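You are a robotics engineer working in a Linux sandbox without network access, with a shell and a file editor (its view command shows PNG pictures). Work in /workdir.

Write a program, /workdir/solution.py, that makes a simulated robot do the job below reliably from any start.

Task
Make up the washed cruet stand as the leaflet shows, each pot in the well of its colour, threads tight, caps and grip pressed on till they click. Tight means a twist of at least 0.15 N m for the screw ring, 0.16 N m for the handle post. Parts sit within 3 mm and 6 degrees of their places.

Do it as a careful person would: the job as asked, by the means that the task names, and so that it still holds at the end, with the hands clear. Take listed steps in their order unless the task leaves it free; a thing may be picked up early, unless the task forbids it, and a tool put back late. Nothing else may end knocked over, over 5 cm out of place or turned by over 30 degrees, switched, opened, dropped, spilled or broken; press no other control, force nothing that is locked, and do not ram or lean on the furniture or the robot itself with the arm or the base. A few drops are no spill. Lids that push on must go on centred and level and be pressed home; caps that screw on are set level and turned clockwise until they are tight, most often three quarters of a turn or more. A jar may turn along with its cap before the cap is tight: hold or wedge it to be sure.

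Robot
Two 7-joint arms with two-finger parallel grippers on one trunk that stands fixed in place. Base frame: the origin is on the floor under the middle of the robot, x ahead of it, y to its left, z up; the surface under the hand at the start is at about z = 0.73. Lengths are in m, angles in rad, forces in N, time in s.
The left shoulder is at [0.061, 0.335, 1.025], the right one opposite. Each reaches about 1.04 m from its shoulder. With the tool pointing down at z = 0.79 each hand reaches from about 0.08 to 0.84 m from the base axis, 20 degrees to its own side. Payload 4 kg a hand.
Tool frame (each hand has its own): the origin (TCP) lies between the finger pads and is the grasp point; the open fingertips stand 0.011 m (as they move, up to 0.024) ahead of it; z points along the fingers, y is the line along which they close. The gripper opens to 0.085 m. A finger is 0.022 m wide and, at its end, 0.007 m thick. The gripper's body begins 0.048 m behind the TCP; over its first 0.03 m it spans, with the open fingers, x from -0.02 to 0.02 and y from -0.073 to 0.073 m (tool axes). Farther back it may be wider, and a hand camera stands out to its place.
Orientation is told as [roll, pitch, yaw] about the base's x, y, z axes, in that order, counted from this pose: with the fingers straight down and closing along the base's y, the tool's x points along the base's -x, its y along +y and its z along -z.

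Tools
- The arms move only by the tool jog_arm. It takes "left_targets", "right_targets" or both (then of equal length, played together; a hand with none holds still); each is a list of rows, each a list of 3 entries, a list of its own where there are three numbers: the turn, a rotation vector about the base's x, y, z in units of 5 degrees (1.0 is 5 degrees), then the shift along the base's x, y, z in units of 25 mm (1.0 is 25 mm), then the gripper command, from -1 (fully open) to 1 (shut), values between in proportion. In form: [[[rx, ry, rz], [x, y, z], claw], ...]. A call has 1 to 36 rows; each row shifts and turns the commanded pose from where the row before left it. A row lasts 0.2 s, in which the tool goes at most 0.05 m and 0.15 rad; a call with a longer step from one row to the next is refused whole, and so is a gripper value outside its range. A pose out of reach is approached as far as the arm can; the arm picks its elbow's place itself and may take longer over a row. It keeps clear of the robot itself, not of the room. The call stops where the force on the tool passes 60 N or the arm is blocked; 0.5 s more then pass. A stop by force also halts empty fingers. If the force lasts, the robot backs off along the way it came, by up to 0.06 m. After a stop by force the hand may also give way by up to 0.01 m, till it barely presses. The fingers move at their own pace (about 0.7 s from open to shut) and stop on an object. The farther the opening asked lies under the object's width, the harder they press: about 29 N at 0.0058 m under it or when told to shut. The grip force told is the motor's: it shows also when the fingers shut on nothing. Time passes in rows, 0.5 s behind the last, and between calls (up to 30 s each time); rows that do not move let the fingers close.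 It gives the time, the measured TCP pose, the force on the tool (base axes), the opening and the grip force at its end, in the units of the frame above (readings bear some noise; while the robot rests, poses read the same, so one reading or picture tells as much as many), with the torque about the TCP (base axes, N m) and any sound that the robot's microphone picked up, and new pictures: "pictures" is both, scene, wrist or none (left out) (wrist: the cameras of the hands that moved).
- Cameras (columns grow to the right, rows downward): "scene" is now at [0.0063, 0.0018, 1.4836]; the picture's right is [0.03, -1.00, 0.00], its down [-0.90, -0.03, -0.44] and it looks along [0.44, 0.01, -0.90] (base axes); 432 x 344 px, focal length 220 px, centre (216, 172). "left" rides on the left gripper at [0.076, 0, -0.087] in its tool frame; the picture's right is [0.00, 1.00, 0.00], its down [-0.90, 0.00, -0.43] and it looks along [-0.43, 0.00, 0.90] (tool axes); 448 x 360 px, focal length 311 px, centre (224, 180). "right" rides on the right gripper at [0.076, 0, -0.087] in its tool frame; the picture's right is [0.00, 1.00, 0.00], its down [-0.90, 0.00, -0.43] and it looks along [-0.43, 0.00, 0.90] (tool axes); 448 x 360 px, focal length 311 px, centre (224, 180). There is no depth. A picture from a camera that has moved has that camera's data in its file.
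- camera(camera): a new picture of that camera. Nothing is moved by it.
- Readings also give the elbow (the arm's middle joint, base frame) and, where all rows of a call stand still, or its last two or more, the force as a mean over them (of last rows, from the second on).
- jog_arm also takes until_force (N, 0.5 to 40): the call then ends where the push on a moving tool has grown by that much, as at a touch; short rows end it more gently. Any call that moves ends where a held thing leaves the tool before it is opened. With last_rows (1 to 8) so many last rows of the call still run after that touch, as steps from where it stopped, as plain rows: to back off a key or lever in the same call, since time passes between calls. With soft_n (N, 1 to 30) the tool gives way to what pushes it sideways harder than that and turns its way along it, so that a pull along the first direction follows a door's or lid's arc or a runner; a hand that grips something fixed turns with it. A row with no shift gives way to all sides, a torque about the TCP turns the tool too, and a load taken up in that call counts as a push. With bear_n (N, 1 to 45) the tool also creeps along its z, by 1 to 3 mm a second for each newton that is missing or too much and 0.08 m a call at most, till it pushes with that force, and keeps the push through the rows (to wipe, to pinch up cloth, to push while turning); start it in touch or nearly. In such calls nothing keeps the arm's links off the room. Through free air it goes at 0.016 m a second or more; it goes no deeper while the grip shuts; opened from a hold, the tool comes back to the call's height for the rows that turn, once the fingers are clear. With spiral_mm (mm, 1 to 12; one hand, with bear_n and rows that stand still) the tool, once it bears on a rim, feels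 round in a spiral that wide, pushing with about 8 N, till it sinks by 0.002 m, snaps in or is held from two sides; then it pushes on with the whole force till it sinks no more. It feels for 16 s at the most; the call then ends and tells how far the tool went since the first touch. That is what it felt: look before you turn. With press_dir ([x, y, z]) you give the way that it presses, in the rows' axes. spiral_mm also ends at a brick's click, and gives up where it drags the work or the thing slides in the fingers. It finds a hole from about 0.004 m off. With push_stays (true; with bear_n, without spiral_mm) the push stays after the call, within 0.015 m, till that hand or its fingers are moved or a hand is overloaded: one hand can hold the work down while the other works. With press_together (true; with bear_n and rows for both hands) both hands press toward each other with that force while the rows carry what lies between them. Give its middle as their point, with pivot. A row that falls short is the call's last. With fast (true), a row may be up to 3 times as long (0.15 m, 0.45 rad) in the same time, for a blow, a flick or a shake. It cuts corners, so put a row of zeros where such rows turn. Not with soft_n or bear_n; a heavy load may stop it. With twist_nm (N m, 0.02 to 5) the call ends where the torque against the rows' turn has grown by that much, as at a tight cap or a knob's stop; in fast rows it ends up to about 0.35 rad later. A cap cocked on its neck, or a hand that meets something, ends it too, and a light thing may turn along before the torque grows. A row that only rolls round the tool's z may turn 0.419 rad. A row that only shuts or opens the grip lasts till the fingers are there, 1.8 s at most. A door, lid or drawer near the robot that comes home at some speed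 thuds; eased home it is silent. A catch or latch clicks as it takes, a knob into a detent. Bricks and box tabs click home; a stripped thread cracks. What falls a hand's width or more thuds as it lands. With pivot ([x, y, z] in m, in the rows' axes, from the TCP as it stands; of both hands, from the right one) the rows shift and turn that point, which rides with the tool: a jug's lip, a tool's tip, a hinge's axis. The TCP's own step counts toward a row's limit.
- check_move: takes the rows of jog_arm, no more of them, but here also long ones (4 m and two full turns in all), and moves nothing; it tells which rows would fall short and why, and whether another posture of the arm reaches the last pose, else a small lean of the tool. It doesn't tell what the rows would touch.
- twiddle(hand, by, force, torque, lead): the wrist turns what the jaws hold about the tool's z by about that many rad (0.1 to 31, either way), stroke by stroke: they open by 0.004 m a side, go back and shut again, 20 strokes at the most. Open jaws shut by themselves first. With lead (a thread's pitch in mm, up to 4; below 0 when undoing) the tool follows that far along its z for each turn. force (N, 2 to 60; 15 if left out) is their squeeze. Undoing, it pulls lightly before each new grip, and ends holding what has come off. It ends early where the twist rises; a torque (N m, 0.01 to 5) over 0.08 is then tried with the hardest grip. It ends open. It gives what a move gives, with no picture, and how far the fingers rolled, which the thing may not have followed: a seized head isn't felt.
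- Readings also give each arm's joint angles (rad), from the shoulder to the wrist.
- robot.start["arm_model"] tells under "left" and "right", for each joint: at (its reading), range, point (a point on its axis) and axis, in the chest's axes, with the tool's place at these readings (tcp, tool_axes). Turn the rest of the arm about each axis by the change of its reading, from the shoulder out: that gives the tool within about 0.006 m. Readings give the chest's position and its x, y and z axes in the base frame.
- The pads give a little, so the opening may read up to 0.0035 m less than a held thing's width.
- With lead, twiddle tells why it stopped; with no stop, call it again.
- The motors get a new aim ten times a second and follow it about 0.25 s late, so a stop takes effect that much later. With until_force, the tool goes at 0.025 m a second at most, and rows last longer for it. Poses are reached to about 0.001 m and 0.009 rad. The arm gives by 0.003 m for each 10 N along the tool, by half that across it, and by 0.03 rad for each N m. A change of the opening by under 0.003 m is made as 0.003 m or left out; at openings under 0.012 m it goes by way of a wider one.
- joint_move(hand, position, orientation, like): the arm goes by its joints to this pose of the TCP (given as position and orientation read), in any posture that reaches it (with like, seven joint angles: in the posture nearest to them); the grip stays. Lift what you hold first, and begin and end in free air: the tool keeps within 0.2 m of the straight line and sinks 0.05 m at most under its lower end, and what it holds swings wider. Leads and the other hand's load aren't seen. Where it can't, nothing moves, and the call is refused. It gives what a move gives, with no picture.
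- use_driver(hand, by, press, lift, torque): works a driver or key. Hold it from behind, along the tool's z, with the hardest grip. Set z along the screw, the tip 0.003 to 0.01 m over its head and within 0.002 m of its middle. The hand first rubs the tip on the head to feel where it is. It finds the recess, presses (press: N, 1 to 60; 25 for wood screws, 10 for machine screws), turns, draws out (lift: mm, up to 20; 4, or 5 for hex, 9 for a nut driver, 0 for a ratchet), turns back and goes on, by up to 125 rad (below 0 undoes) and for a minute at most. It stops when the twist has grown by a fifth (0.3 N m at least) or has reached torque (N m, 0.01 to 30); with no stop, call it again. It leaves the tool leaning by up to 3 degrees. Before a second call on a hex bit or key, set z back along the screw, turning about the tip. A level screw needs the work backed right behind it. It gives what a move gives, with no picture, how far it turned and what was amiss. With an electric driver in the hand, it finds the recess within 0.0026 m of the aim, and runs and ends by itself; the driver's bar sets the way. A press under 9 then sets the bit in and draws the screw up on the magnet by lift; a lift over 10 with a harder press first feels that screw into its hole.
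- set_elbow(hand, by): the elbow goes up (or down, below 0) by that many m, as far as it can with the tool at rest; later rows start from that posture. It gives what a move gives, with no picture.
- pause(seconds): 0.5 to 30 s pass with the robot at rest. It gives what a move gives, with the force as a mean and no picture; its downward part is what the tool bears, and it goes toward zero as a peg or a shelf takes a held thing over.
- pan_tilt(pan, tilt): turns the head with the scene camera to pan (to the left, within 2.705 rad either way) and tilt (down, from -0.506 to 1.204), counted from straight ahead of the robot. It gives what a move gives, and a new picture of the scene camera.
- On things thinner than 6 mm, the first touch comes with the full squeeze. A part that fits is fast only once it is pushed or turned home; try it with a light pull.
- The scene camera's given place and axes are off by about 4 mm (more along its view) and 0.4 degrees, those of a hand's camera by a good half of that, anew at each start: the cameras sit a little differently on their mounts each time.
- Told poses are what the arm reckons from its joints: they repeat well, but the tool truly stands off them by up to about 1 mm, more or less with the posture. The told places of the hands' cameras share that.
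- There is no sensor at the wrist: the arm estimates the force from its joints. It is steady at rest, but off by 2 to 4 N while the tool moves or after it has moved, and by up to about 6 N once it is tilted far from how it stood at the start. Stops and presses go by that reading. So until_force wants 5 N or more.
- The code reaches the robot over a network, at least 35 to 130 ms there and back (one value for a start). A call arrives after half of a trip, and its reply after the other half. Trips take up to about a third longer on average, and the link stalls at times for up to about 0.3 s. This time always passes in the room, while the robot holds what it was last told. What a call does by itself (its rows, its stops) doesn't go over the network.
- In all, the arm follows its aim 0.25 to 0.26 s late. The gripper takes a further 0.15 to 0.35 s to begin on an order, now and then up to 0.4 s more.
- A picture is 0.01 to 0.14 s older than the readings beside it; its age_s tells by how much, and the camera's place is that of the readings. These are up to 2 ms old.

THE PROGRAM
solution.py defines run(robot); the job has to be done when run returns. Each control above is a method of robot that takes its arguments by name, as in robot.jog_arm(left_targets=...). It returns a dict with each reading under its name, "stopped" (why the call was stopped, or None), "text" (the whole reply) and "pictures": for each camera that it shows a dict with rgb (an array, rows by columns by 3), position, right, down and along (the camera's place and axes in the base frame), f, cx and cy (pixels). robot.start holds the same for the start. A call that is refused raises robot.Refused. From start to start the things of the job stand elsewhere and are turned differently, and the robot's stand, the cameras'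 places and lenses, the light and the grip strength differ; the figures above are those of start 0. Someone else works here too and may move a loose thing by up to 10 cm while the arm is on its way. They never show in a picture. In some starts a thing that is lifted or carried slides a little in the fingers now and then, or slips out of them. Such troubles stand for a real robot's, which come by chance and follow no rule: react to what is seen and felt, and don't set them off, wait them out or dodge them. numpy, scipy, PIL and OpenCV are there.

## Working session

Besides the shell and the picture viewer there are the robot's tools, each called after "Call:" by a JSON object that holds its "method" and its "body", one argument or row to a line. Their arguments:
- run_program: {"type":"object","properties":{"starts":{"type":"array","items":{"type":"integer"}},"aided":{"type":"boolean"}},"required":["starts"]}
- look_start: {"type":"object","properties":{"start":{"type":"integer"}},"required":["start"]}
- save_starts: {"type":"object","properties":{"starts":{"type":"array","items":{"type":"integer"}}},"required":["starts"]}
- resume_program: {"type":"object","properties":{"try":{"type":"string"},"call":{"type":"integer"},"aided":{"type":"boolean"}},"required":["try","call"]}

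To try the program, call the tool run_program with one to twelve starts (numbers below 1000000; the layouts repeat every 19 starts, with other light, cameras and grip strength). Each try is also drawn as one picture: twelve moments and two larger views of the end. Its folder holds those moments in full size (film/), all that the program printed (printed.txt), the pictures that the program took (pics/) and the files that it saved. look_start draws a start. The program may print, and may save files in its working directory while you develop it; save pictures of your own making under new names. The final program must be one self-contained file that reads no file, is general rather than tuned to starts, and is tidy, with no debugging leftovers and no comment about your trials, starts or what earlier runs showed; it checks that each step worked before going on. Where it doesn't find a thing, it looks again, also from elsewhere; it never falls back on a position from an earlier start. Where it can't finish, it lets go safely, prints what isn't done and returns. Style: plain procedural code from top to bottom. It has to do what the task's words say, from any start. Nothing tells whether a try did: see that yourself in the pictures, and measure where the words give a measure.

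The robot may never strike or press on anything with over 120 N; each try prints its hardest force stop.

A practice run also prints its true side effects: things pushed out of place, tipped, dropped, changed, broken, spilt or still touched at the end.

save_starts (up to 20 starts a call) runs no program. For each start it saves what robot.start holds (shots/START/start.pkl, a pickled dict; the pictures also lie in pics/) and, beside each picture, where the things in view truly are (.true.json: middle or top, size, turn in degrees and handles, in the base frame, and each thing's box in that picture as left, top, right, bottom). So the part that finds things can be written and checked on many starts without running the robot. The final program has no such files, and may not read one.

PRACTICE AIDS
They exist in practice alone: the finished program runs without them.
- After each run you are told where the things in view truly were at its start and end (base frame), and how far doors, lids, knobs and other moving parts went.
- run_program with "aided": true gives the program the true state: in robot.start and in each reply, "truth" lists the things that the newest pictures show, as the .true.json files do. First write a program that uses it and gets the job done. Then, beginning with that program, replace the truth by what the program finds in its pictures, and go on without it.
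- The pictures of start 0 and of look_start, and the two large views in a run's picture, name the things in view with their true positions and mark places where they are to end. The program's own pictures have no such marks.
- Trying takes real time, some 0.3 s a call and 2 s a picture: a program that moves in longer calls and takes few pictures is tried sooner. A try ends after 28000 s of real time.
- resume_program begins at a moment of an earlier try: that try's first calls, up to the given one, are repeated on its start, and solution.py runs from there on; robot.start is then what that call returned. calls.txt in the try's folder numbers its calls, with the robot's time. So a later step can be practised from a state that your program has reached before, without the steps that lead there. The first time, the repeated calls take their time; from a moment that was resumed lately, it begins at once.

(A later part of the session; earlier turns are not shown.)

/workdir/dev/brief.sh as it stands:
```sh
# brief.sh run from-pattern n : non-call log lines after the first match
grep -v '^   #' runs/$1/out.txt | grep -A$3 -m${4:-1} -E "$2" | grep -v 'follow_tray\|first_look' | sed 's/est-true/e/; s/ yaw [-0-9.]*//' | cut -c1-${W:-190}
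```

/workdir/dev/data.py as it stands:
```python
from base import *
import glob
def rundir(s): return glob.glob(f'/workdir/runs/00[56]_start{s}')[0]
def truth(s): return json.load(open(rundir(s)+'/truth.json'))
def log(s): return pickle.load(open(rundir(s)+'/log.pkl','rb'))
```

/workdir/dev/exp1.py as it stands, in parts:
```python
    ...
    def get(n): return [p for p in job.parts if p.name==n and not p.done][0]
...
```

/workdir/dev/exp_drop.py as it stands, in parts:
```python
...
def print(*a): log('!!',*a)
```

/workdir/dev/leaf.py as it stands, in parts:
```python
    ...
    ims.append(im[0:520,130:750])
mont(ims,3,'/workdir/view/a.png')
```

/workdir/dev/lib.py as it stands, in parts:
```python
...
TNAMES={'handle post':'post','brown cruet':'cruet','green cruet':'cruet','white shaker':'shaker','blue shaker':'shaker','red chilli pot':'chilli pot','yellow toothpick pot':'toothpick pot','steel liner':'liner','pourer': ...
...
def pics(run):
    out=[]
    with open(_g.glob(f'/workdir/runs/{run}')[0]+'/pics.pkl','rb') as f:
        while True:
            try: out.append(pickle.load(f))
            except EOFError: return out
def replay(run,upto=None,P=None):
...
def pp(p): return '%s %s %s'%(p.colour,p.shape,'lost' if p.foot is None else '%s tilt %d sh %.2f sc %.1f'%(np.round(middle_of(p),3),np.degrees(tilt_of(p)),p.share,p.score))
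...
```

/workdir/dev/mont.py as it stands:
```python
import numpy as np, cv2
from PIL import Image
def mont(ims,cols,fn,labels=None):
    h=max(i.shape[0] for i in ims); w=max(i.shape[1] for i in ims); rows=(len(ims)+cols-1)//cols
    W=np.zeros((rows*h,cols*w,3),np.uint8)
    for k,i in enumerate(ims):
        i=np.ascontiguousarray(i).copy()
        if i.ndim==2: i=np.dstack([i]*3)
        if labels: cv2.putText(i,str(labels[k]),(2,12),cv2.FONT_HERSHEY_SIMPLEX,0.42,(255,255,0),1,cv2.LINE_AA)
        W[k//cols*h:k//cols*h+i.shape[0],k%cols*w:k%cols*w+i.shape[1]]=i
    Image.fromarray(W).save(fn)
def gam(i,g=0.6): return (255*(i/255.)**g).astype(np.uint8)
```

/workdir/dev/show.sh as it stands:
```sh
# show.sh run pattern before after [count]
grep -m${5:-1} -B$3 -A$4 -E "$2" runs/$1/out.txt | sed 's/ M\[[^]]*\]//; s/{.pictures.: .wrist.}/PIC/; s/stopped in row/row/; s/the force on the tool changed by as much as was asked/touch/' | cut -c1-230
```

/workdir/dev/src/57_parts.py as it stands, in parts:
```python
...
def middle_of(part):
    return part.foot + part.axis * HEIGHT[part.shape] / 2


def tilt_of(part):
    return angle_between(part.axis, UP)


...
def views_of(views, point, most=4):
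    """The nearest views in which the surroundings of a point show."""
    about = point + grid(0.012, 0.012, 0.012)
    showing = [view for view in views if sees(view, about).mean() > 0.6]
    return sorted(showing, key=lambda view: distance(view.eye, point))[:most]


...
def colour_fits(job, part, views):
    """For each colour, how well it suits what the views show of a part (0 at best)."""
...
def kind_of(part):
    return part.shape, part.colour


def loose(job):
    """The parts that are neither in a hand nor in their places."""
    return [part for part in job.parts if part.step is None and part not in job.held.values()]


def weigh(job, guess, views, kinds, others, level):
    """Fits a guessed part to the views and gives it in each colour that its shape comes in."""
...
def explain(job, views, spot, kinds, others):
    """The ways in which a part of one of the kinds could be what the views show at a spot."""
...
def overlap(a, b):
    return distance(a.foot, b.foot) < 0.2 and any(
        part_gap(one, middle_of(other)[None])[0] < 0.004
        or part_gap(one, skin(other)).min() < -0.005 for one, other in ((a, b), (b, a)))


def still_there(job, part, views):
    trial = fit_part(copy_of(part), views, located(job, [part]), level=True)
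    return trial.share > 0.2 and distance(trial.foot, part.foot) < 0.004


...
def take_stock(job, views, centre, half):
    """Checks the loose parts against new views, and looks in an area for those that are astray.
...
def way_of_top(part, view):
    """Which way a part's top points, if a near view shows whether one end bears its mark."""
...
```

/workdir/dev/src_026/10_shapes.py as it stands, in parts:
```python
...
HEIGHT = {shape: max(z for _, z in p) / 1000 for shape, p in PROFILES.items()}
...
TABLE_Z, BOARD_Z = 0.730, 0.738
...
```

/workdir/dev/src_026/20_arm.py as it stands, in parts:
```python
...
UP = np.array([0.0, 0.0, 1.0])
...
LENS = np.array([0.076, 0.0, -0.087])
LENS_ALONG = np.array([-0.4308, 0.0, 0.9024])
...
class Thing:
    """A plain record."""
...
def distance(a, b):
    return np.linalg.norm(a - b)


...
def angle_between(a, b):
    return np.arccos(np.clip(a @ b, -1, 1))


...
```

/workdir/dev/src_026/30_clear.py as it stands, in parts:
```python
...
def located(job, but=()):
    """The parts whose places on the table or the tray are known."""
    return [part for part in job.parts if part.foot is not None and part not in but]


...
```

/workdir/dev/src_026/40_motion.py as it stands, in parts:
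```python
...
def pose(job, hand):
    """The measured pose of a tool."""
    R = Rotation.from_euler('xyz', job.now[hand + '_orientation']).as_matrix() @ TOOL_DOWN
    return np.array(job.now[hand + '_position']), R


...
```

```bash
cd /workdir; cat runs/032_start158/pics/036_right.json | head -c 700; echo; cat > dev/poses.py <<'E'
# poses.py RUN from to : tool poses of a clean run, from the cameras' data
from lib import *
import glob,os
run,a,b=sys.argv[1],int(sys.argv[2]),int(sys.argv[3]) if 0 else None
E
cat > dev/poses.py <<'E'
# poses.py RUN from to : tool poses of a clean run, from the cameras' data
import sys,glob,os
from lib import *
def cam(f):
    j=json.load(open(f)); return j
def toolpose(j):
    A=np.array([j[k] for k in('right','down','along')])
    C=np.array([(0,1,0),(-LENS_ALONG[2],0,LENS_ALONG[0]),LENS_ALONG]); R=A.T@C
    return np.array(j['position'])-R@LENS,R
if __name__=='__main__':
    run,a,b=sys.argv[1],int(sys.argv[2]),int(sys.argv[3])
    calls=[l.split() for l in open(f'/workdir/runs/{run}/calls.txt')]
    for f in sorted(glob.glob(f'/workdir/runs/{run}/pics/*t.json')):
        n=int(os.path.basename(f).split('_')[0])
        if a<=n<=b:
            j=cam(f); p,R=toolpose(j)
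            print(os.path.basename(f)[:-5],j.get('time'),np.round(p,4),'yaw %.0f lean %.1f'%(np.degrees(np.arctan2(-R[1,0],-R[0,0])),np.degrees(np.arccos(min(1,-R[2,2])))))
E
python3 dev/poses.py 032_start158 26 200; sed -n 1,40p runs/032_start158/calls.txt | tr '\n' ';'
```

```text
{"position": [0.4016, -0.2546, 1.0159], "right": [1.0, 0.0011, 0.0005], "down": [0.0008, -0.9019, 0.4319], "along": [0.0009, -0.4319, -0.9019], "f": 310.9, "cx": 224.0, "cy": 180.0, "age_s": 0.048}
026_right None [0.4926 0.0848 0.9805] yaw -97 lean 0.1
027_right None [ 0.4178 -0.1354  0.9807] yaw -92 lean 0.0
031_right None [ 0.4185 -0.1362  0.9807] yaw -92 lean 0.4
032_right None [ 0.4983 -0.3362  0.9804] yaw -92 lean 0.4
034_right None [ 0.4015 -0.3297  0.9307] yaw -90 lean 0.4
036_right None [ 0.4017 -0.3307  0.929 ] yaw -90 lean 0.6
040_right None [0.5116 0.0401 1.0371] yaw -90 lean 0.0
041_right None [0.5107 0.0399 0.9155] yaw -90 lean 1.1
048_right None [0.5063 0.0337 1.0362] yaw -90 lean 2.2
051_right None [0.5102 0.0389 1.0359] yaw -90 lean 1.8
052_right None [0.5336 0.0277 1.0365] yaw -90 lean 1.7
054_right None [0.5364 0.0296 0.925 ] yaw -90 lean 1.4
056_right None [0.3231 0.1885 1.025 ] yaw -90 lean 1.8
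060_right None [0.325  0.1883 1.0362] yaw -90 lean 1.8
065_right None [0.3231 0.1872 1.0263] yaw -90 lean 1.7
068_right None [0.3246 0.1887 1.0362] yaw -90 lean 1.8
073_right None [0.3222 0.1863 1.0269] yaw -90 lean 2.2
076_right None [0.3233 0.1885 1.0361] yaw -90 lean 2.2
081_right None [0.3234 0.1873 1.0274] yaw -90 lean 1.2
084_right None [0.324  0.1886 1.0364] yaw -90 lean 1.3
089_right None [0.3251 0.1884 1.0283] yaw -90 lean 1.0
092_right None [0.3242 0.1892 1.0366] yaw -90 lean 0.8
097_right None [0.3252 0.1887 1.0252] yaw -80 lean 0.5
100_right None [0.3253 0.189  1.0359] yaw -80 lean 0.6
105_right None [0.3263 0.1872 1.0264] yaw -50 lean 0.0
108_right None [0.3264 0.1887 1.0365] yaw -50 lean 0.4
113_right None [0.3262 0.1884 1.0271] yaw -50 lean 0.0
116_right None [0.3262 0.1895 1.0367] yaw -50 lean 0.4
121_right None [0.3274 0.1895 1.0283] yaw -70 lean 0.8
124_right None [0.3275 0.1897 1.036 ] yaw -70 lean 0.3
129_right None [0.3275 0.1885 1.0288] yaw -80 lean 1.0
132_right None [0.3275 0.1896 1.0363] yaw -80 lean 0.9
136_right None [0.3269 0.1896 1.0284] yaw -40 lean 0.7
140_right None [0.3274 0.19   1.0359] yaw -40 lean 0.8
144_right None [0.3273 0.1878 1.0302] yaw -120 lean 1.2
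148_right None [0.3273 0.1889 1.0365] yaw -120 lean 0.8
152_right None [0.3278 0.188  1.0302] yaw -120 lean 0.8
155_right None [0.3276 0.1892 1.0369] yaw -120 lean 0.4
160_right None [0.326  0.1901 1.0326] yaw -10 lean 0.9
163_right None [0.3258 0.19   1.0366] yaw -10 lean 0.6
168_right None [0.327  0.189  1.0325] yaw -140 lean 1.8
171_right None [0.3272 0.1888 1.0363] yaw -140 lean 1.6
175_right None [0.3266 0.1884 1.0323] yaw -40 lean 0.9
179_right None [0.3263 0.1894 1.0368] yaw -40 lean 1.1
184_right None [0.3256 0.1899 0.9589] yaw -40 lean 1.7
1 4.2 s jog_arm;2 8.6 s jog_arm;3 9.6 s jog_arm;4 13.0 s joint_move;5 14.0 s jog_arm;6 15.2 s pan_tilt;7 20.9 s jog_arm;8 23.0 s jog_arm;9 25.3 s jog_arm;10 28.6 s jog_arm;11 31.7 s jog_arm;12 34.0 s jog_arm;13 36.4 s jog_arm;14 38.9 s jog_arm;15 43.1 s jog_arm;16 45.4 s jog_arm;17 47.7 s jog_arm;18 51.0 s jog_arm;19 54.1 s jog_arm;20 56.5 s jog_arm;21 57.6 s jog_arm;22 60.3 s joint_move;23 61.4 s jog_arm;24 63.7 s jog_arm;25 95.9 s jog_arm;26 99.9 s jog_arm;27 106.1 s jog_arm;28 107.5 s jog_arm;29 111.2 s jog_arm;30 113.4 s jog_arm;31 115.1 s jog_arm;32 116.3 s jog_arm;33 118.4 s jog_arm;34 128.0 s jog_arm;35 129.8 s jog_arm;36 130.9 s jog_arm;37 131.9 s joint_move;38 132.9 s jog_arm;39 136.0 s jog_arm;40 138.7 s jog_arm;
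```

```bash
cd /workdir; rm -f view/*.png; cat > dev/strip.py <<'E'
# strip.py RUN name... : montage of a clean run's pictures
from lib import *
run=sys.argv[1] if 0 else _s.argv[1]
ims=[gam(cv2.imread(f'/workdir/runs/{run}/pics/{n}.png'),.7) for n in _s.argv[2:]]
for im,n in zip(ims,_s.argv[2:]): cv2.putText(im,n,(5,15),0,.5,(0,255,255))
while len(ims)%3: ims.append(np.zeros_like(ims[0]))
cv2.imwrite('/workdir/view/a.png',np.vstack([np.hstack(ims[k:k+3]) for k in range(0,len(ims),3)]))
E
sed -i 's/^run=.*/run=_s.argv[1]/' dev/strip.py; python3 dev/strip.py 032_start158 036_right 040_right 041_right 048_right 052_right 054_right 060_right 179_right 184_right
```

```text
Traceback (most recent call last):
  File "/workdir/dev/strip.py", line 3, in <module>
    run=_s.argv[1]
        ^^
NameError: name '_s' is not defined
```

View /workdir/view/a.png

```text
The path /workdir/view/a.png does not exist. Please provide a valid path.
```

```bash
cd /workdir; sed -i 's/_s.argv/sys.argv/g; s/^from lib import \*/import sys\nfrom lib import */' dev/strip.py; python3 dev/strip.py 032_start158 036_right 040_right 041_right 048_right 052_right 054_right 060_right 179_right 184_right && ls view
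```

```text
a.png
```

View /workdir/view/a.png

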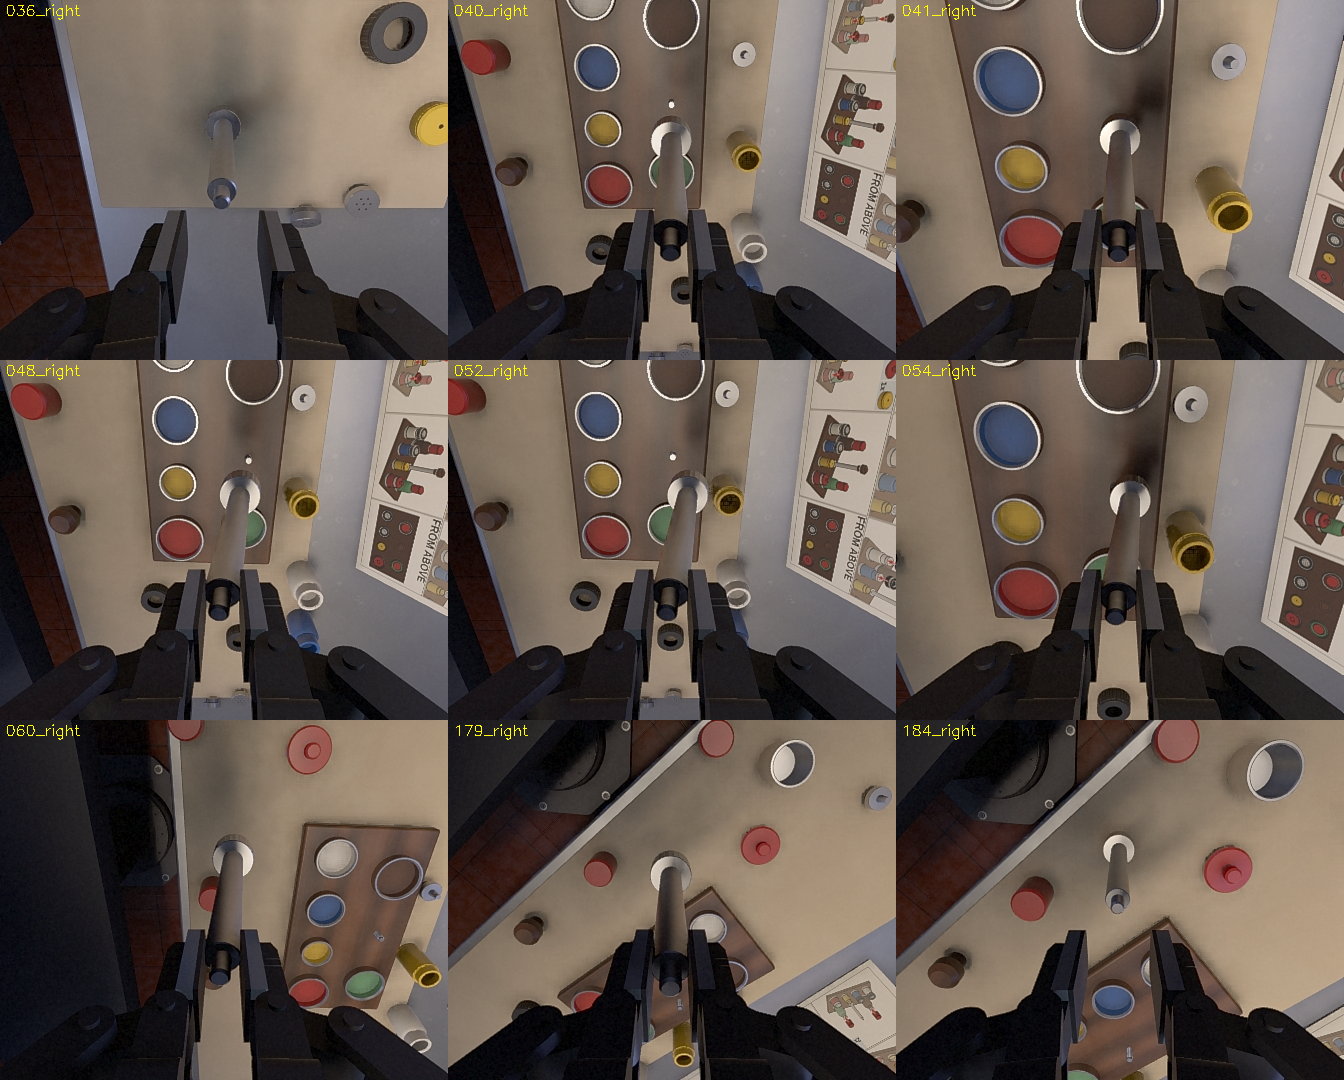

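```bash
cd /workdir; cat > dev/t_slide.py <<'E'
from lib import *
import glob,os
tot=0
for run in sorted(glob.glob('/workdir/runs/0[123]*_start*')):
    if not os.path.exists(run+'/pics.pkl') or os.path.basename(run)<'019': continue
    run=os.path.basename(run); P=pics(run); prev=None
    for i,e in enumerate(P):
        if e['cam']=='scene': continue
        H=[(k,d) for k,d in enumerate(e['state']['parts']) if e['cam'] in d['held']]
        if not H: prev=None; continue
        k,d=H[0]
        if prev==k: continue
        prev=k; tot+=1
        job=Thing(now=e['r']); p,R=pose(job,e['cam'])
        foot,axis=p+R@d['grip_foot'],R@d['grip_axis']; mid=foot+axis*HEIGHT[d['shape']]/2
        T=[t for t in e['truth'] or [] if TNAMES.get(t['name'])==d['shape']]
        nx=P[i+1]['state']['parts'][k] if i+1<len(P) else d
        fit=(nx['grip_foot']+nx['grip_axis']*HEIGHT[d['shape']]/2-d['grip_foot']-d['grip_axis']*HEIGHT[d['shape']]/2)*1000
        dev=None
        if T:
            t=min(T,key=lambda t:distance(np.array(t['centre']),mid)); dev=(np.array(t['centre'])-mid)@R*1000
            if np.linalg.norm(dev)>80: dev=None
        if np.linalg.norm(fit)>4.5 or dev is not None and np.linalg.norm(dev)>4.5:
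            print(run,i,e['who'],d['shape'],'true',None if dev is None else np.round(dev),'fit',np.round(fit),'tilt %.0f/%s'%(np.degrees(angle_between(axis,UP)),t['tilt'] if dev is not None else '-'))
print(tot)
E
time python3 dev/t_slide.py 2>&1 | tail -70
```

```text
019_start2 77 line_up pourer true [-0. -1.  0.] fit [-3. -1.  4.] tilt 0/0
019_start2 82 line_up pourer true [-0. -0. -1.] fit [-3. -0.  4.] tilt 0/1
021_start68 23 put_down cruet true [-3.  0.  2.] fit [-5. -1.  1.] tilt 0/2
021_start68 52 put_down toothpick pot true [-3. -0. 11.] fit [-3.  1. 12.] tilt 0/1
022_start70 81 put_down sifter true [-0. -0.  0.] fit [-4. -0.  2.] tilt 0/0
022_start71 50 line_up shaker true [ 0. -1.  8.] fit [1. 1. 8.] tilt 0/0
022_start74 87 line_up pourer true [-1.  0.  2.] fit [-3.  1.  3.] tilt 0/0
023_start66 59 line_up ring true [-1.  0.  5.] fit [1. 0. 0.] tilt 0/0
024_start83 57 line_up liner true [ 1. -0.  5.] fit [-0. -0.  5.] tilt 0/0
024_start92 165 line_up lid true [-0. -0.  3.] fit [-1. -0.  6.] tilt 0/0
024_start93 42 put_down shaker true [1. 0. 5.] fit [1. 0. 4.] tilt 0/2
025_start100 55 line_up shaker true [-0. -0.  8.] fit [ 1. -1.  8.] tilt 0/0
025_start103 134 put_down sifter true [-3.  0.  2.] fit [-4. -0.  5.] tilt 0/8
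025_start105 71 put_down chilli pot true [-2.  1.  0.] fit [-5.  0.  1.] tilt 90/89
025_start108 26 put_down cruet true [-3.  1.  0.] fit [-5.  0.  1.] tilt 0/1
027_start128 129 line_up lid true [ 0. -1.  6.] fit [2. 0. 0.] tilt 0/0
027_start129 69 line_up pourer true [ 1. -0.  5.] fit [-2.  0.  4.] tilt 0/0
027_start132 191 line_up lid true [-0. -0.  5.] fit [-1. -0.  4.] tilt 0/0
033_start158 25 put_down cruet true [-5.  1.  1.] fit [-7.  0.  2.] tilt 90/87
033_start158 86 put_down sifter true [ 1. -0.  1.] fit [-3.  0.  5.] tilt 0/2
1411
real	0m12.305s
user	0m7.426s
sys	0m4.203s
```

```bash
cd /workdir; python3 dev/poses.py 032_start151 0 999 | grep left | awk '{print}' | tail -42 | cut -c1-80
```

```text
212_left None [0.4007 0.3902 0.946 ] yaw -60 lean 0.8
213_left None [0.4011 0.3913 0.8116] yaw -60 lean 0.6
216_left None [ 0.4619 -0.1436  0.9581] yaw -120 lean 0.5
217_left None [ 0.4602 -0.1435  0.8912] yaw -120 lean 0.7
224_left None [ 0.4604 -0.144   0.9388] yaw -120 lean 0.1
226_left None [0.546  0.4765 0.9465] yaw -105 lean 0.0
227_left None [0.5617 0.3974 0.9464] yaw 128 lean 0.0
232_left None [0.5347 0.439  0.7983] yaw -97 lean 26.3
237_left None [ 0.4617 -0.3103  0.9511] yaw 180 lean 39.9
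242_left None [ 0.4642 -0.311   0.8421] yaw -180 lean 39.8
262_left None [ 0.2644 -0.148   0.9458] yaw -0 lean 0.6
265_left None [ 0.2649 -0.1469  0.9468] yaw -0 lean 0.6
266_left None [ 0.2615 -0.1472  0.7944] yaw -0 lean 0.6
269_left None [ 0.3841 -0.0211  0.9537] yaw 20 lean 0.6
270_left None [ 0.3787 -0.0234  0.863 ] yaw 20 lean 0.9
277_left None [ 0.3795 -0.0221  0.9023] yaw 20 lean 0.9
278_left None [ 0.2324 -0.2156  0.9475] yaw 20 lean 0.8
279_left None [ 0.2315 -0.2151  0.7931] yaw 20 lean 0.3
282_left None [0.3791 0.0478 0.9547] yaw 20 lean 0.7
283_left None [0.3779 0.0468 0.8629] yaw 20 lean 0.7
289_left None [0.3778 0.047  0.9021] yaw 20 lean 0.8
290_left None [ 0.298  -0.0444  0.9469] yaw 20 lean 0.0
291_left None [ 0.2991 -0.0428  0.7976] yaw 20 lean 0.7
295_left None [ 0.3801 -0.0232  0.9505] yaw 30 lean 0.6
296_left None [ 0.3791 -0.0229  0.8676] yaw 30 lean 0.3
339_left None [ 0.4092 -0.0567  0.9476] yaw 132 lean 0.6
429_left None [0.2722 0.4124 0.9464] yaw 147 lean 0.8
430_left None [0.2695 0.4813 0.9465] yaw -87 lean 0.8
434_left None [0.234  0.4519 0.8074] yaw -82 lean 49.2
438_left None [0.2699 0.4821 0.947 ] yaw -87 lean 0.4
439_left None [0.2727 0.4133 0.9467] yaw 147 lean 0.0
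443_left None [0.2335 0.4556 0.8051] yaw -82 lean 50.8
449_left None [ 0.4643 -0.311   0.9628] yaw -180 lean 40.1
455_left None [ 0.5171 -0.4035  0.9604] yaw 140 lean 39.8
460_left None [ 0.5172 -0.4038  0.9605] yaw 140 lean 40.2
465_left None [ 0.5171 -0.4038  0.9622] yaw 140 lean 40.5
470_left None [ 0.5171 -0.403   0.8483] yaw 140 lean 40.4
488_left None [ 0.2915 -0.2373  0.9459] yaw -130 lean 0.6
489_left None [ 0.289  -0.2371  0.8144] yaw -130 lean 0.5
492_left None [ 0.4631 -0.0589  0.9626] yaw -130 lean 0.7
493_left None [ 0.46   -0.0594  0.9491] yaw -130 lean 0.5
499_left None [ 0.4601 -0.0593  1.0006] yaw -130 lean 0.3
```

```bash
cd /workdir; python3 dev/poses.py 032_start150 0 999 | sed -n 30,75p | cut -c1-80;  grep -v '^   #' runs/033_start150/out.txt | grep -v follow_tray | grep -B8 -A4 "is not where it was taken" | sed 's/est-true/e/; s/ yaw [-0-9.]*//' | cut -c1-170 | head -24
```

```text
117_left None [0.5096 0.1256 0.9903] yaw 140 lean 0.7
119_left None [0.5103 0.1262 0.8486] yaw 140 lean 1.0
125_left None [0.5099 0.1252 0.9191] yaw 140 lean 0.4
127_right None [ 0.6927 -0.166   0.9479] yaw -105 lean 0.0
129_right None [ 0.7082 -0.2427  0.9481] yaw 129 lean 0.9
130_right None [ 0.6779 -0.2088  0.9482] yaw -177 lean 0.6
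131_right None [ 0.6784 -0.2087  0.8109] yaw -177 lean 0.0
135_right None [ 0.5252 -0.1845  0.9551] yaw 150 lean 0.6
140_right None [ 0.5251 -0.1842  0.8515] yaw 150 lean 0.7
142_right None [ 0.5573 -0.2168  0.9481] yaw 135 lean 0.8
143_right None [ 0.5341 -0.1393  0.9484] yaw -99 lean 0.6
148_right None [ 0.5301 -0.1873  0.8211] yaw 150 lean 29.4
153_right None [ 0.5308 -0.1983  0.948 ] yaw 138 lean 0.4
154_right None [ 0.5028 -0.1238  0.9484] yaw -96 lean 0.4
155_right None [ 0.5338 -0.1407  0.9483] yaw -99 lean 0.7
156_right None [ 0.5578 -0.2166  0.9486] yaw 135 lean 0.5
160_right None [ 0.5308 -0.1877  0.8211] yaw 150 lean 29.7
165_right None [ 0.5311 -0.1989  0.9482] yaw 138 lean 0.3
166_right None [ 0.5028 -0.1235  0.9482] yaw -96 lean 0.4
167_right None [ 0.5336 -0.1409  0.9485] yaw -99 lean 0.0
168_right None [ 0.5572 -0.2166  0.9482] yaw 135 lean 0.7
173_right None [ 0.5306 -0.1886  0.8211] yaw 150 lean 29.7
177_right None [ 0.5315 -0.1983  0.9484] yaw 138 lean 0.6
178_right None [ 0.5034 -0.1238  0.9478] yaw -96 lean 0.4
179_right None [ 0.5339 -0.1408  0.9477] yaw -99 lean 0.8
181_right None [ 0.5577 -0.2169  0.9491] yaw 135 lean 0.6
185_right None [ 0.5307 -0.1874  0.8213] yaw 150 lean 30.0
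189_right None [ 0.5312 -0.1985  0.9478] yaw 138 lean 0.0
190_right None [ 0.5031 -0.123   0.9482] yaw -96 lean 0.0
191_right None [ 0.533  -0.1412  0.9481] yaw -99 lean 0.7
193_right None [ 0.5586 -0.2166  0.9486] yaw 135 lean 0.5
197_right None [ 0.5325 -0.1884  0.8207] yaw 150 lean 30.2
201_right None [ 0.5314 -0.1984  0.948 ] yaw 138 lean 0.5
202_right None [ 0.5028 -0.1233  0.9486] yaw -96 lean 0.8
203_right None [ 0.5336 -0.1415  0.9476] yaw -99 lean 0.7
205_right None [ 0.5571 -0.217   0.9484] yaw 135 lean 0.3
209_right None [ 0.5309 -0.1877  0.8214] yaw 150 lean 29.9
213_right None [ 0.5316 -0.1982  0.9478] yaw 138 lean 0.3
214_right None [ 0.5027 -0.1237  0.9485] yaw -96 lean 0.5
215_right None [ 0.5337 -0.141   0.9476] yaw -99 lean 0.2
216_right None [ 0.5578 -0.2168  0.9489] yaw 135 lean 0.5
221_right None [ 0.5324 -0.1891  0.8216] yaw 150 lean 29.7
226_right None [0.4922 0.3059 0.9653] yaw -130 lean 60.0
232_right None [0.492  0.3065 0.8756] yaw -130 lean 59.9
236_left None [0.5002 0.3158 0.9468] yaw 170 lean 0.7
237_left None [0.5004 0.3171 0.8461] yaw 170 lean 0.4
STEP blue shaker blue
 settle: blue shaker [645.3 -210.5 748.5] sh 0.60 sc 2.9 tilt 89.9/90.0 e [0.3 0.1 -1.4] 
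 choose_hold: blue shaker [645.3 -210.5 748.5] sh 0.60 sc 2.9 tilt 89.9/90.0 e [0.3 0.1 -1.4] right cost 11.2 polar 1.5707963705062866 tool 0 
 settle: blue shaker [645.2 -210.5 748.5] sh 0.60 sc 3.0 tilt 90.1/90.0 e [0.2 0.2 -1.5] 
 settle: blue shaker [644.9 -210.3 748.5] sh 0.59 sc 2.9 tilt 90.2/90.0 e [-0.2 0.2 -1.7] 
 fit_in_hand: True [0.67, 0.45, 0.43, 0.26, 0.17] shaker grip [-33.7 0.1 8.6] ax -89.4 tilt 89.5/90.0 e [-0.4 -0.2 0.3] 
 settle: blue shaker [497.3 -168.6 755.3] sh 0.57 sc 2.8 tilt 89.2/90.0 e [-0.1 -0.0 -2.2] 
 choose_hold: blue shaker [497.3 -168.6 755.3] sh 0.57 sc 2.8 tilt 89.2/90.0 e [-0.1 -0.0 -2.2] right cost 2.4 polar 0.0 tool 29 
!! trouble: the shaker is not where it was taken to be
 take_stock: gone [] changed ['blue shaker [497.4 -168.5 755.7] sh 0.62 sc 3.5 tilt 90.4/90.0 e [-0.1 -0.1 -2.6] by False'] 11.5s
 settle: blue shaker [497.4 -168.4 755.5] sh 0.58 sc 3.0 tilt 89.8/90.0 e [0.0 0.1 -2.3] 
 choose_hold: blue shaker [497.4 -168.4 755.5] sh 0.58 sc 3.0 tilt 89.8/90.0 e [0.0 0.1 -2.3] right cost 2.6 polar 0.0 tool 30 
 settle: blue shaker [497.3 -168.6 757.0] sh 0.50 sc 2.0 tilt 89.4/90.0 e [-0.1 -0.1 -0.6] 
```

```bash
cd /workdir; rm -f view/*.png; python3 dev/strip.py 032_start151 443_left 449_left 455_left 460_left 465_left 470_left && ls view; grep -n -A16 "STEP red dust cap" runs/033_start151/out.txt | grep -c . ; grep -n "choose_hold: red dust" runs/033_start151/out.txt | cut -c1-200; bash dev/show.sh 033_start151 'dust cap grip' 6 8 1 | tail -16
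```

```text
a.png
35
589: choose_hold: red dust cap [244.2 308.2 738.0] sh 0.75 sc 4.4 tilt 0.0/0.0 est-true [-1.8 -0.8 0.0] yaw 140.0 right cost 0.2 polar 0.0 tool 10 
604: choose_hold: red dust cap [275.6 289.5 738.0] sh 0.54 sc 0.0 tilt 0.0/0.0 est-true [1.6 -0.5 0.0] yaw 137.0 right cost 0.0 polar None tool 0 
631: choose_hold: red dust cap [239.0 418.7 748.3] sh 0.54 sc 1.7 tilt 89.6/90.0 est-true [-1.7 -0.4 1.5] yaw 7.0 left cost 2.2 polar 0.0 tool 50 
645: choose_hold: red dust cap [238.6 418.4 747.1] sh 0.66 sc 3.0 tilt 90.7/90.0 est-true [-2.0 -0.8 -0.2] yaw 7.0 left cost 2.5 polar 0.0 tool 51 
664: choose_hold: red dust cap [525.6 -410.5 738.0] sh 0.62 sc 0.0 tilt 0.0/0.0 est-true [-1.4 1.5 0.0] yaw 172.0 right cost 0.4 polar None tool 0 
 settle: red dust cap [246.6 309.4 739.9] sh 0.60 sc 3.2 tilt 0.0/0.0 est-true [0.6 0.4 1.9] yaw 140.0 
   #382 1161s come_down  r n4 p[0.247 0.3072 0.8232] o[-0.002 0.176 -1.519] F[-1.6 1.2 0.4] w48.4 q[1.1 1.0 -0.3 1.1 0.2 0.9 0.2] PIC 
 settle: red dust cap [247.1 310.1 740.6] sh 0.54 sc 2.6 tilt 0.0/0.0 est-true [1.1 1.1 2.6] yaw 140.0 
   #383 1165s pick_up  r n10 p[0.2471 0.3084 0.7776] o[-0.002 0.176 -1.519] F[0.9 -0.1 -0.8] w48.4 q[1.1 1.0 -0.3 1.2 0.3 0.8 0.2] {'until_force': 8} 
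   #384 1167s pick_up  r n1 p[0.247 0.3083 0.7776] o[-0.002 0.176 -1.519] F[0.8 -0.7 -1.3] w34.3 q[1.1 1.0 -0.3 1.2 0.3 0.8 0.2]  
   #385 1170s put_down  r n7 p[0.2755 0.2876 0.9625] o[0.001 0.174 -1.567] F[-0.5 0.3 0.1] w34.3 q[1.1 0.8 -0.3 1.0 0.2 1.2 0.2] PIC 
 fit_in_hand: True [0.82, 0.66, 0.66, 0.32, 0.53] dust cap grip [-5.8 0.6 39.1] ax -9.8 tilt 0.2/0.0 est-true [1.1 -0.3 -0.0] yaw 137.0 
   #386 1172s come_down  r n3 p[0.2755 0.288 0.8372] o[0.0 0.176 -1.567] F[-2.0 -1.6 -1.2] w34.3 q[1.1 0.9 -0.3 1.2 0.2 0.9 0.2]  
   #387 1173s come_down  r n2 p[0.2752 0.2886 0.79] o[0.002 0.169 -1.567] F[0.3 0.0 0.5] w34.3 q[1.1 1.0 -0.3 1.2 0.2 0.8 0.2]  
   #388 1175s put_down  r n8 p[0.2754 0.2889 0.7777] o[0.002 0.169 -1.567] F[-1.6 -2.0 4.4] w34.3 q[1.1 1.0 -0.3 1.2 0.2 0.8 0.2] {'until_force': 5} 
   #389 1176s let_go  r n2 p[0.2754 0.289 0.7743] o[0.002 0.169 -1.567] F[1.1 -1.6 -1.1] w45.2 q[1.1 1.0 -0.3 1.2 0.3 0.8 0.2]  
   #390 1177s let_go  r n3 p[0.2753 0.2887 0.8511] o[0.002 0.169 -1.567] F[0.5 -0.8 -0.8] w45.2 q[1.1 0.9 -0.3 1.1 0.2 1.0 0.2] PIC 
 choose_hold: red dust cap [275.6 289.5 738.0] sh 0.54 sc 0.0 tilt 0.0/0.0 est-true [1.6 -0.5 0.0] yaw 137.0 right cost 0.0 polar None tool 0 
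   #391 1180s pick_up  r n6 p[0.2754 0.2898 0.9484] o[0.002 0.0 -1.574] F[0.7 -1.5 -0.6] w48.4 q[1.2 1.0 -0.3 0.7 0.2 1.5 0.2] PIC 
 settle: red dust cap [275.7 289.5 738.2] sh 0.54 sc 2.6 tilt 0.0/0.0 est-true [1.7 -0.5 0.2] yaw 137.0 
```

View /workdir/view/a.png

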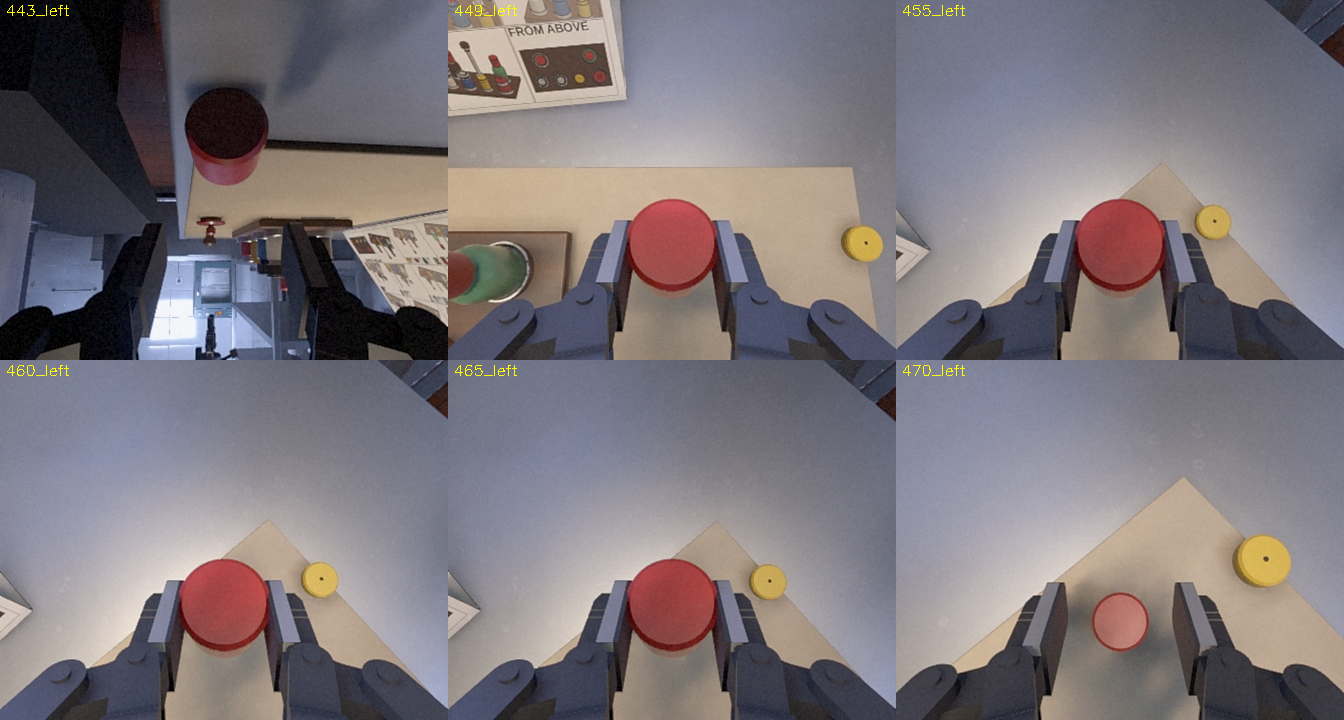

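```bash
cd /workdir; sed -n 646,666p runs/033_start151/out.txt | sed 's/ M\[[^]]*\]//; s/{.pictures.: .wrist.}/PIC/' | cut -c1-220; grep -c "fell short" runs/0{2[4-9],3?}_*/printed.txt | grep -v ':0'; grep -n -B3 "the shaker is not where" runs/033_start150/out.txt | cut -c1-150
```

```text
   #415 1243s pick_up  l n2 p[0.273 0.4133 0.9881] o[-0.002 -0.002 2.568] F[-2.3 -0.2 -1.0] w48.1 q[-0.5 -0.1 -0.1 2.2 -0.0 1.1 1.0]  
   #416 1247s pick_up joint_move l n0 p[0.2336 0.4565 0.9885] o[0.0 -0.883 -1.441] F[-0.4 -2.0 -1.0] w48.1 q[-1.2 0.4 0.0 2.0 -0.4 1.6 -0.3]  
   #417 1248s pick_up  l n1 p[0.2337 0.4563 0.9482] o[0.002 -0.888 -1.443] F[-1.2 -0.6 -0.3] w48.1 q[-1.2 0.5 0.0 2.0 -0.4 1.5 -0.3]  
   #418 1250s come_down  l n5 p[0.2329 0.4564 0.8069] o[0.0 -0.883 -1.437] F[-0.6 -0.6 -0.8] w48.1 q[-1.2 0.8 0.0 2.1 -0.4 1.1 -0.1] PIC 
 take_stock: gone ['lid', 'cap'] changed [] 0.8s
 settle: red dust cap [238.5 418.6 747.0] sh 0.62 sc 2.5 tilt 91.0/90.0 est-true [-2.0 -0.5 -0.3] yaw 7.0 
   #419 1254s pick_up  l n11 p[0.2343 0.4562 0.757] o[-0.002 -0.892 -1.435] F[0.0 -1.0 -0.3] w48.1 q[-1.2 1.0 0.0 2.0 -0.5 1.0 -0.1] {'until_force': 8} 
   #420 1256s pick_up  l n1 p[0.2343 0.4565 0.7573] o[-0.002 -0.892 -1.435] F[-0.3 -1.6 -0.4] w33.5 q[-1.2 1.0 0.0 2.0 -0.5 1.0 -0.1]  
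   #421 1260s put_down  l n6 p[0.2335 0.4562 0.9935] o[-0.003 -0.892 -1.435] F[0.6 -0.6 -0.8] w33.5 q[-1.2 0.4 0.1 1.9 -0.4 1.6 -0.3]  
   #422 1268s put_down joint_move l n0 p[0.5172 -0.4037 1.0031] o[0.002 0.694 2.449] F[-0.3 -0.8 -0.2] w33.5 q[1.1 1.1 -0.0 0.5 0.3 1.0 -0.5]  
   #423 1268s put_down  l n2 p[0.5179 -0.4033 0.962] o[0.002 0.691 2.449] F[-0.8 -1.1 -1.7] w33.5 q[1.1 1.1 0.0 0.6 0.3 0.9 -0.6] PIC 
 fit_in_hand: True [0.86, 0.56, 0.83, 0.49, 0.49] dust cap grip [-18.0 -0.2 34.5] ax -40.0 tilt 0.4/1.0 est-true [-0.6 1.6 -0.1] yaw 173.0 
 take_stock: gone [] changed ['yellow cap [487.4 -507.5 738.0] sh 0.65 sc 2.7 tilt 0.0 by [-2.7 5.1 -0.2]'] 0.2s
   #424 1270s come_down  l n3 p[0.5188 -0.4065 0.8392] o[0.007 0.707 2.443] F[0.0 -0.7 0.8] w33.5 q[1.1 1.2 0.1 0.8 0.4 0.6 -0.7]  
   #425 1271s come_down  l n2 p[0.519 -0.4049 0.7864] o[0.002 0.697 2.444] F[-1.8 -1.1 -1.1] w33.5 q[1.1 1.2 0.1 0.8 0.4 0.5 -0.7]  
   #426 1273s put_down  l n7 p[0.5189 -0.4045 0.7767] o[0.002 0.697 2.444] F[-1.5 -1.1 0.6] w33.5 q[1.1 1.3 0.1 0.8 0.4 0.5 -0.7] {'until_force': 5} ['stopped in row 7 (left hand): the force on the tool changed by as muc
   #427 1274s let_go  l n2 p[0.5188 -0.4045 0.7766] o[0.002 0.697 2.444] F[-1.6 -1.4 0.1] w44.7 q[1.1 1.3 0.1 0.8 0.4 0.5 -0.7]  
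   #428 1276s let_go  l n3 p[0.5188 -0.4048 0.8507] o[0.002 0.697 2.444] F[-0.9 -1.7 -0.1] w44.7 q[1.1 1.2 0.1 0.8 0.4 0.6 -0.6] PIC 
 choose_hold: red dust cap [525.6 -410.5 738.0] sh 0.62 sc 0.0 tilt 0.0/0.0 est-true [-1.4 1.5 0.0] yaw 172.0 right cost 0.4 polar None tool 0 
   #429 1279s park  l n4 p[0.519 -0.4051 0.9884] o[0.002 0.697 2.444] F[-0.3 -0.1 -1.2] w44.7 q[1.1 1.1 0.0 0.5 0.3 0.9 -0.5]  
   #430 1284s park joint_move l n0 p[0.3292 0.6195 1.0696] o[0.001 0.0 -1.688] F[-0.2 0.2 0.1] w44.7 q[-0.8 0.2 0.0 1.6 -0.0 1.4 -0.6]  
runs/032_start151/printed.txt:3
runs/032_start158/printed.txt:16
178-   #116 400s pick_up joint_move r n0 p[0.5304 -0.1875 0.9903] o[-0.002 -0.506 2.623] F[2.4 1.9 -1.1] M[-0.04 0.39 0.22] w54.0 q[0.1 0.8 0.0 1.0 -0
179-   #117 401s pick_up  r n1 p[0.5307 -0.1873 0.9507] o[0.0 -0.511 2.625] F[1.4 0.2 1.1] M[-0.04 0.18 0.23] w54.0 q[0.1 0.8 0.0 1.1 -0.3 1.7 -0.6]  
180-   #118 403s come_down  r n5 p[0.5299 -0.1873 0.8213] o[0.001 -0.511 2.623] F[1.4 0.7 -0.6] M[0.11 0.34 0.14] w54.0 q[0.1 1.0 0.0 1.2 -0.3 1.4 -0.
181:!! trouble: the shaker is not where it was taken to be
```

```bash
cd /workdir; rm -f view/*.png; cat > dev/t150.py <<'E'
from lib import *
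P=pics('033_start150')
idx={e['n']:i for i,e in enumerate(P)}
k=idx[118]; print([(e['n'],e['who']) for e in P[k-4:k+1]])
job,_,view=replay('033_start150',k,P)
v=view(k)
part=[p for p in job.parts if kind_of(p)==('shaker','blue')][0]
print(pp(part),part.top_way,part.last_seen)
part.views=views_of([view(k-1),view(k-2),view(k-3)],middle_of(part))
print('still',still_there(job,part,[v]))
g=take_stock(job,[v],middle_of(part),(.15,.15)); print([pp(x) for x in g],pp(part),len(part.views))
others, kinds = located(job, [part]), sorted({kind_of(other) for other in loose(job)})
spot = np.array([*middle_of(part)[:2], BOARD_Z + 0.012])
refitted = weigh(job, part, part.views, kinds, others, tilt_of(part) < 0.01)
for o in refitted: print('refit',pp(o))
for o in sorted(explain(job, part.views, spot, kinds, others),key=lambda o:-o.score)[:8]: print(pp(o),overlap(o,part))
print('way',way_of_top(refitted[0], part.views[0]),refitted[0].axis)
for w in part.views: f=colour_fits(job,part,[w]); print(round(distance(w.eye,middle_of(part)),3),w.board,{c:round(x,2) for c,x in f.items() if c in('blue','white','steel')})
ims=[cv2.resize(gam(w.rgb,.7),None,fx=1.3,fy=1.3) for w in part.views]
while len(ims)<4: ims.append(ims[0]*0)
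cv2.imwrite('view/a.png',np.vstack([np.hstack(ims[:2]),np.hstack(ims[2:])])[...,::-1])
E
python3 dev/t150.py
```

```text
[(106, 'put_down'), (111, 'let_go'), (113, 'view_of'), (114, 'view_of'), (118, 'come_down')]
blue shaker [ 0.526 -0.185  0.756] tilt 89 sh 0.57 sc 2.8 [ 8.66025404e-01 -5.00000000e-01 -4.37113900e-08] [ 0.6448572  -0.21032504  0.74847418]
still True
[] blue shaker [ 0.526 -0.185  0.756] tilt 89 sh 0.57 sc 2.8 4
refit blue shaker [ 0.526 -0.185  0.757] tilt 89 sh 0.51 sc 2.1
refit white shaker [ 0.526 -0.185  0.757] tilt 89 sh 0.51 sc 0.6
blue shaker [ 0.511 -0.177  0.758] tilt 85 sh 0.32 sc -0.4 True
white shaker [ 0.511 -0.177  0.758] tilt 85 sh 0.32 sc -1.7 True
steel sifter [ 0.546 -0.197  0.745] tilt 0 sh 0.18 sc -1.9 True
steel sifter [ 0.546 -0.196  0.745] tilt 0 sh 0.18 sc -2.0 True
red dust cap [ 0.511 -0.176  0.757] tilt 0 sh 0.20 sc -2.2 True
red dust cap [ 0.511 -0.176  0.757] tilt 0 sh 0.20 sc -2.3 True
steel pourer [ 0.547 -0.194  0.754] tilt 0 sh 0.17 sc -2.3 True
black ring [ 0.541 -0.197  0.747] tilt 0 sh 0.16 sc -2.4 True
way [-0.867186    0.49793808 -0.00679034] [ 0.867186   -0.49793808  0.00679034]
0.157 [ 0.16849661 -0.17793465  4.650023  ] {'blue': np.float64(-0.89), 'white': np.float64(-2.88), 'steel': np.float64(-2.49)}
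0.2 [ 0.15461826 -0.21861267  4.6507907 ] {'blue': np.float64(-0.55), 'white': np.float64(-2.75), 'steel': np.float64(-2.33)}
0.306 [ 0.16118336 -0.2097249   4.7867894 ] {'blue': np.float64(-0.47), 'white': np.float64(-2.58), 'steel': np.float64(-2.2)}
0.307 [ 0.16059113 -0.2074585   4.666326  ] {'blue': np.float64(-0.63), 'white': np.float64(-2.65), 'steel': np.float64(-2.28)}
```

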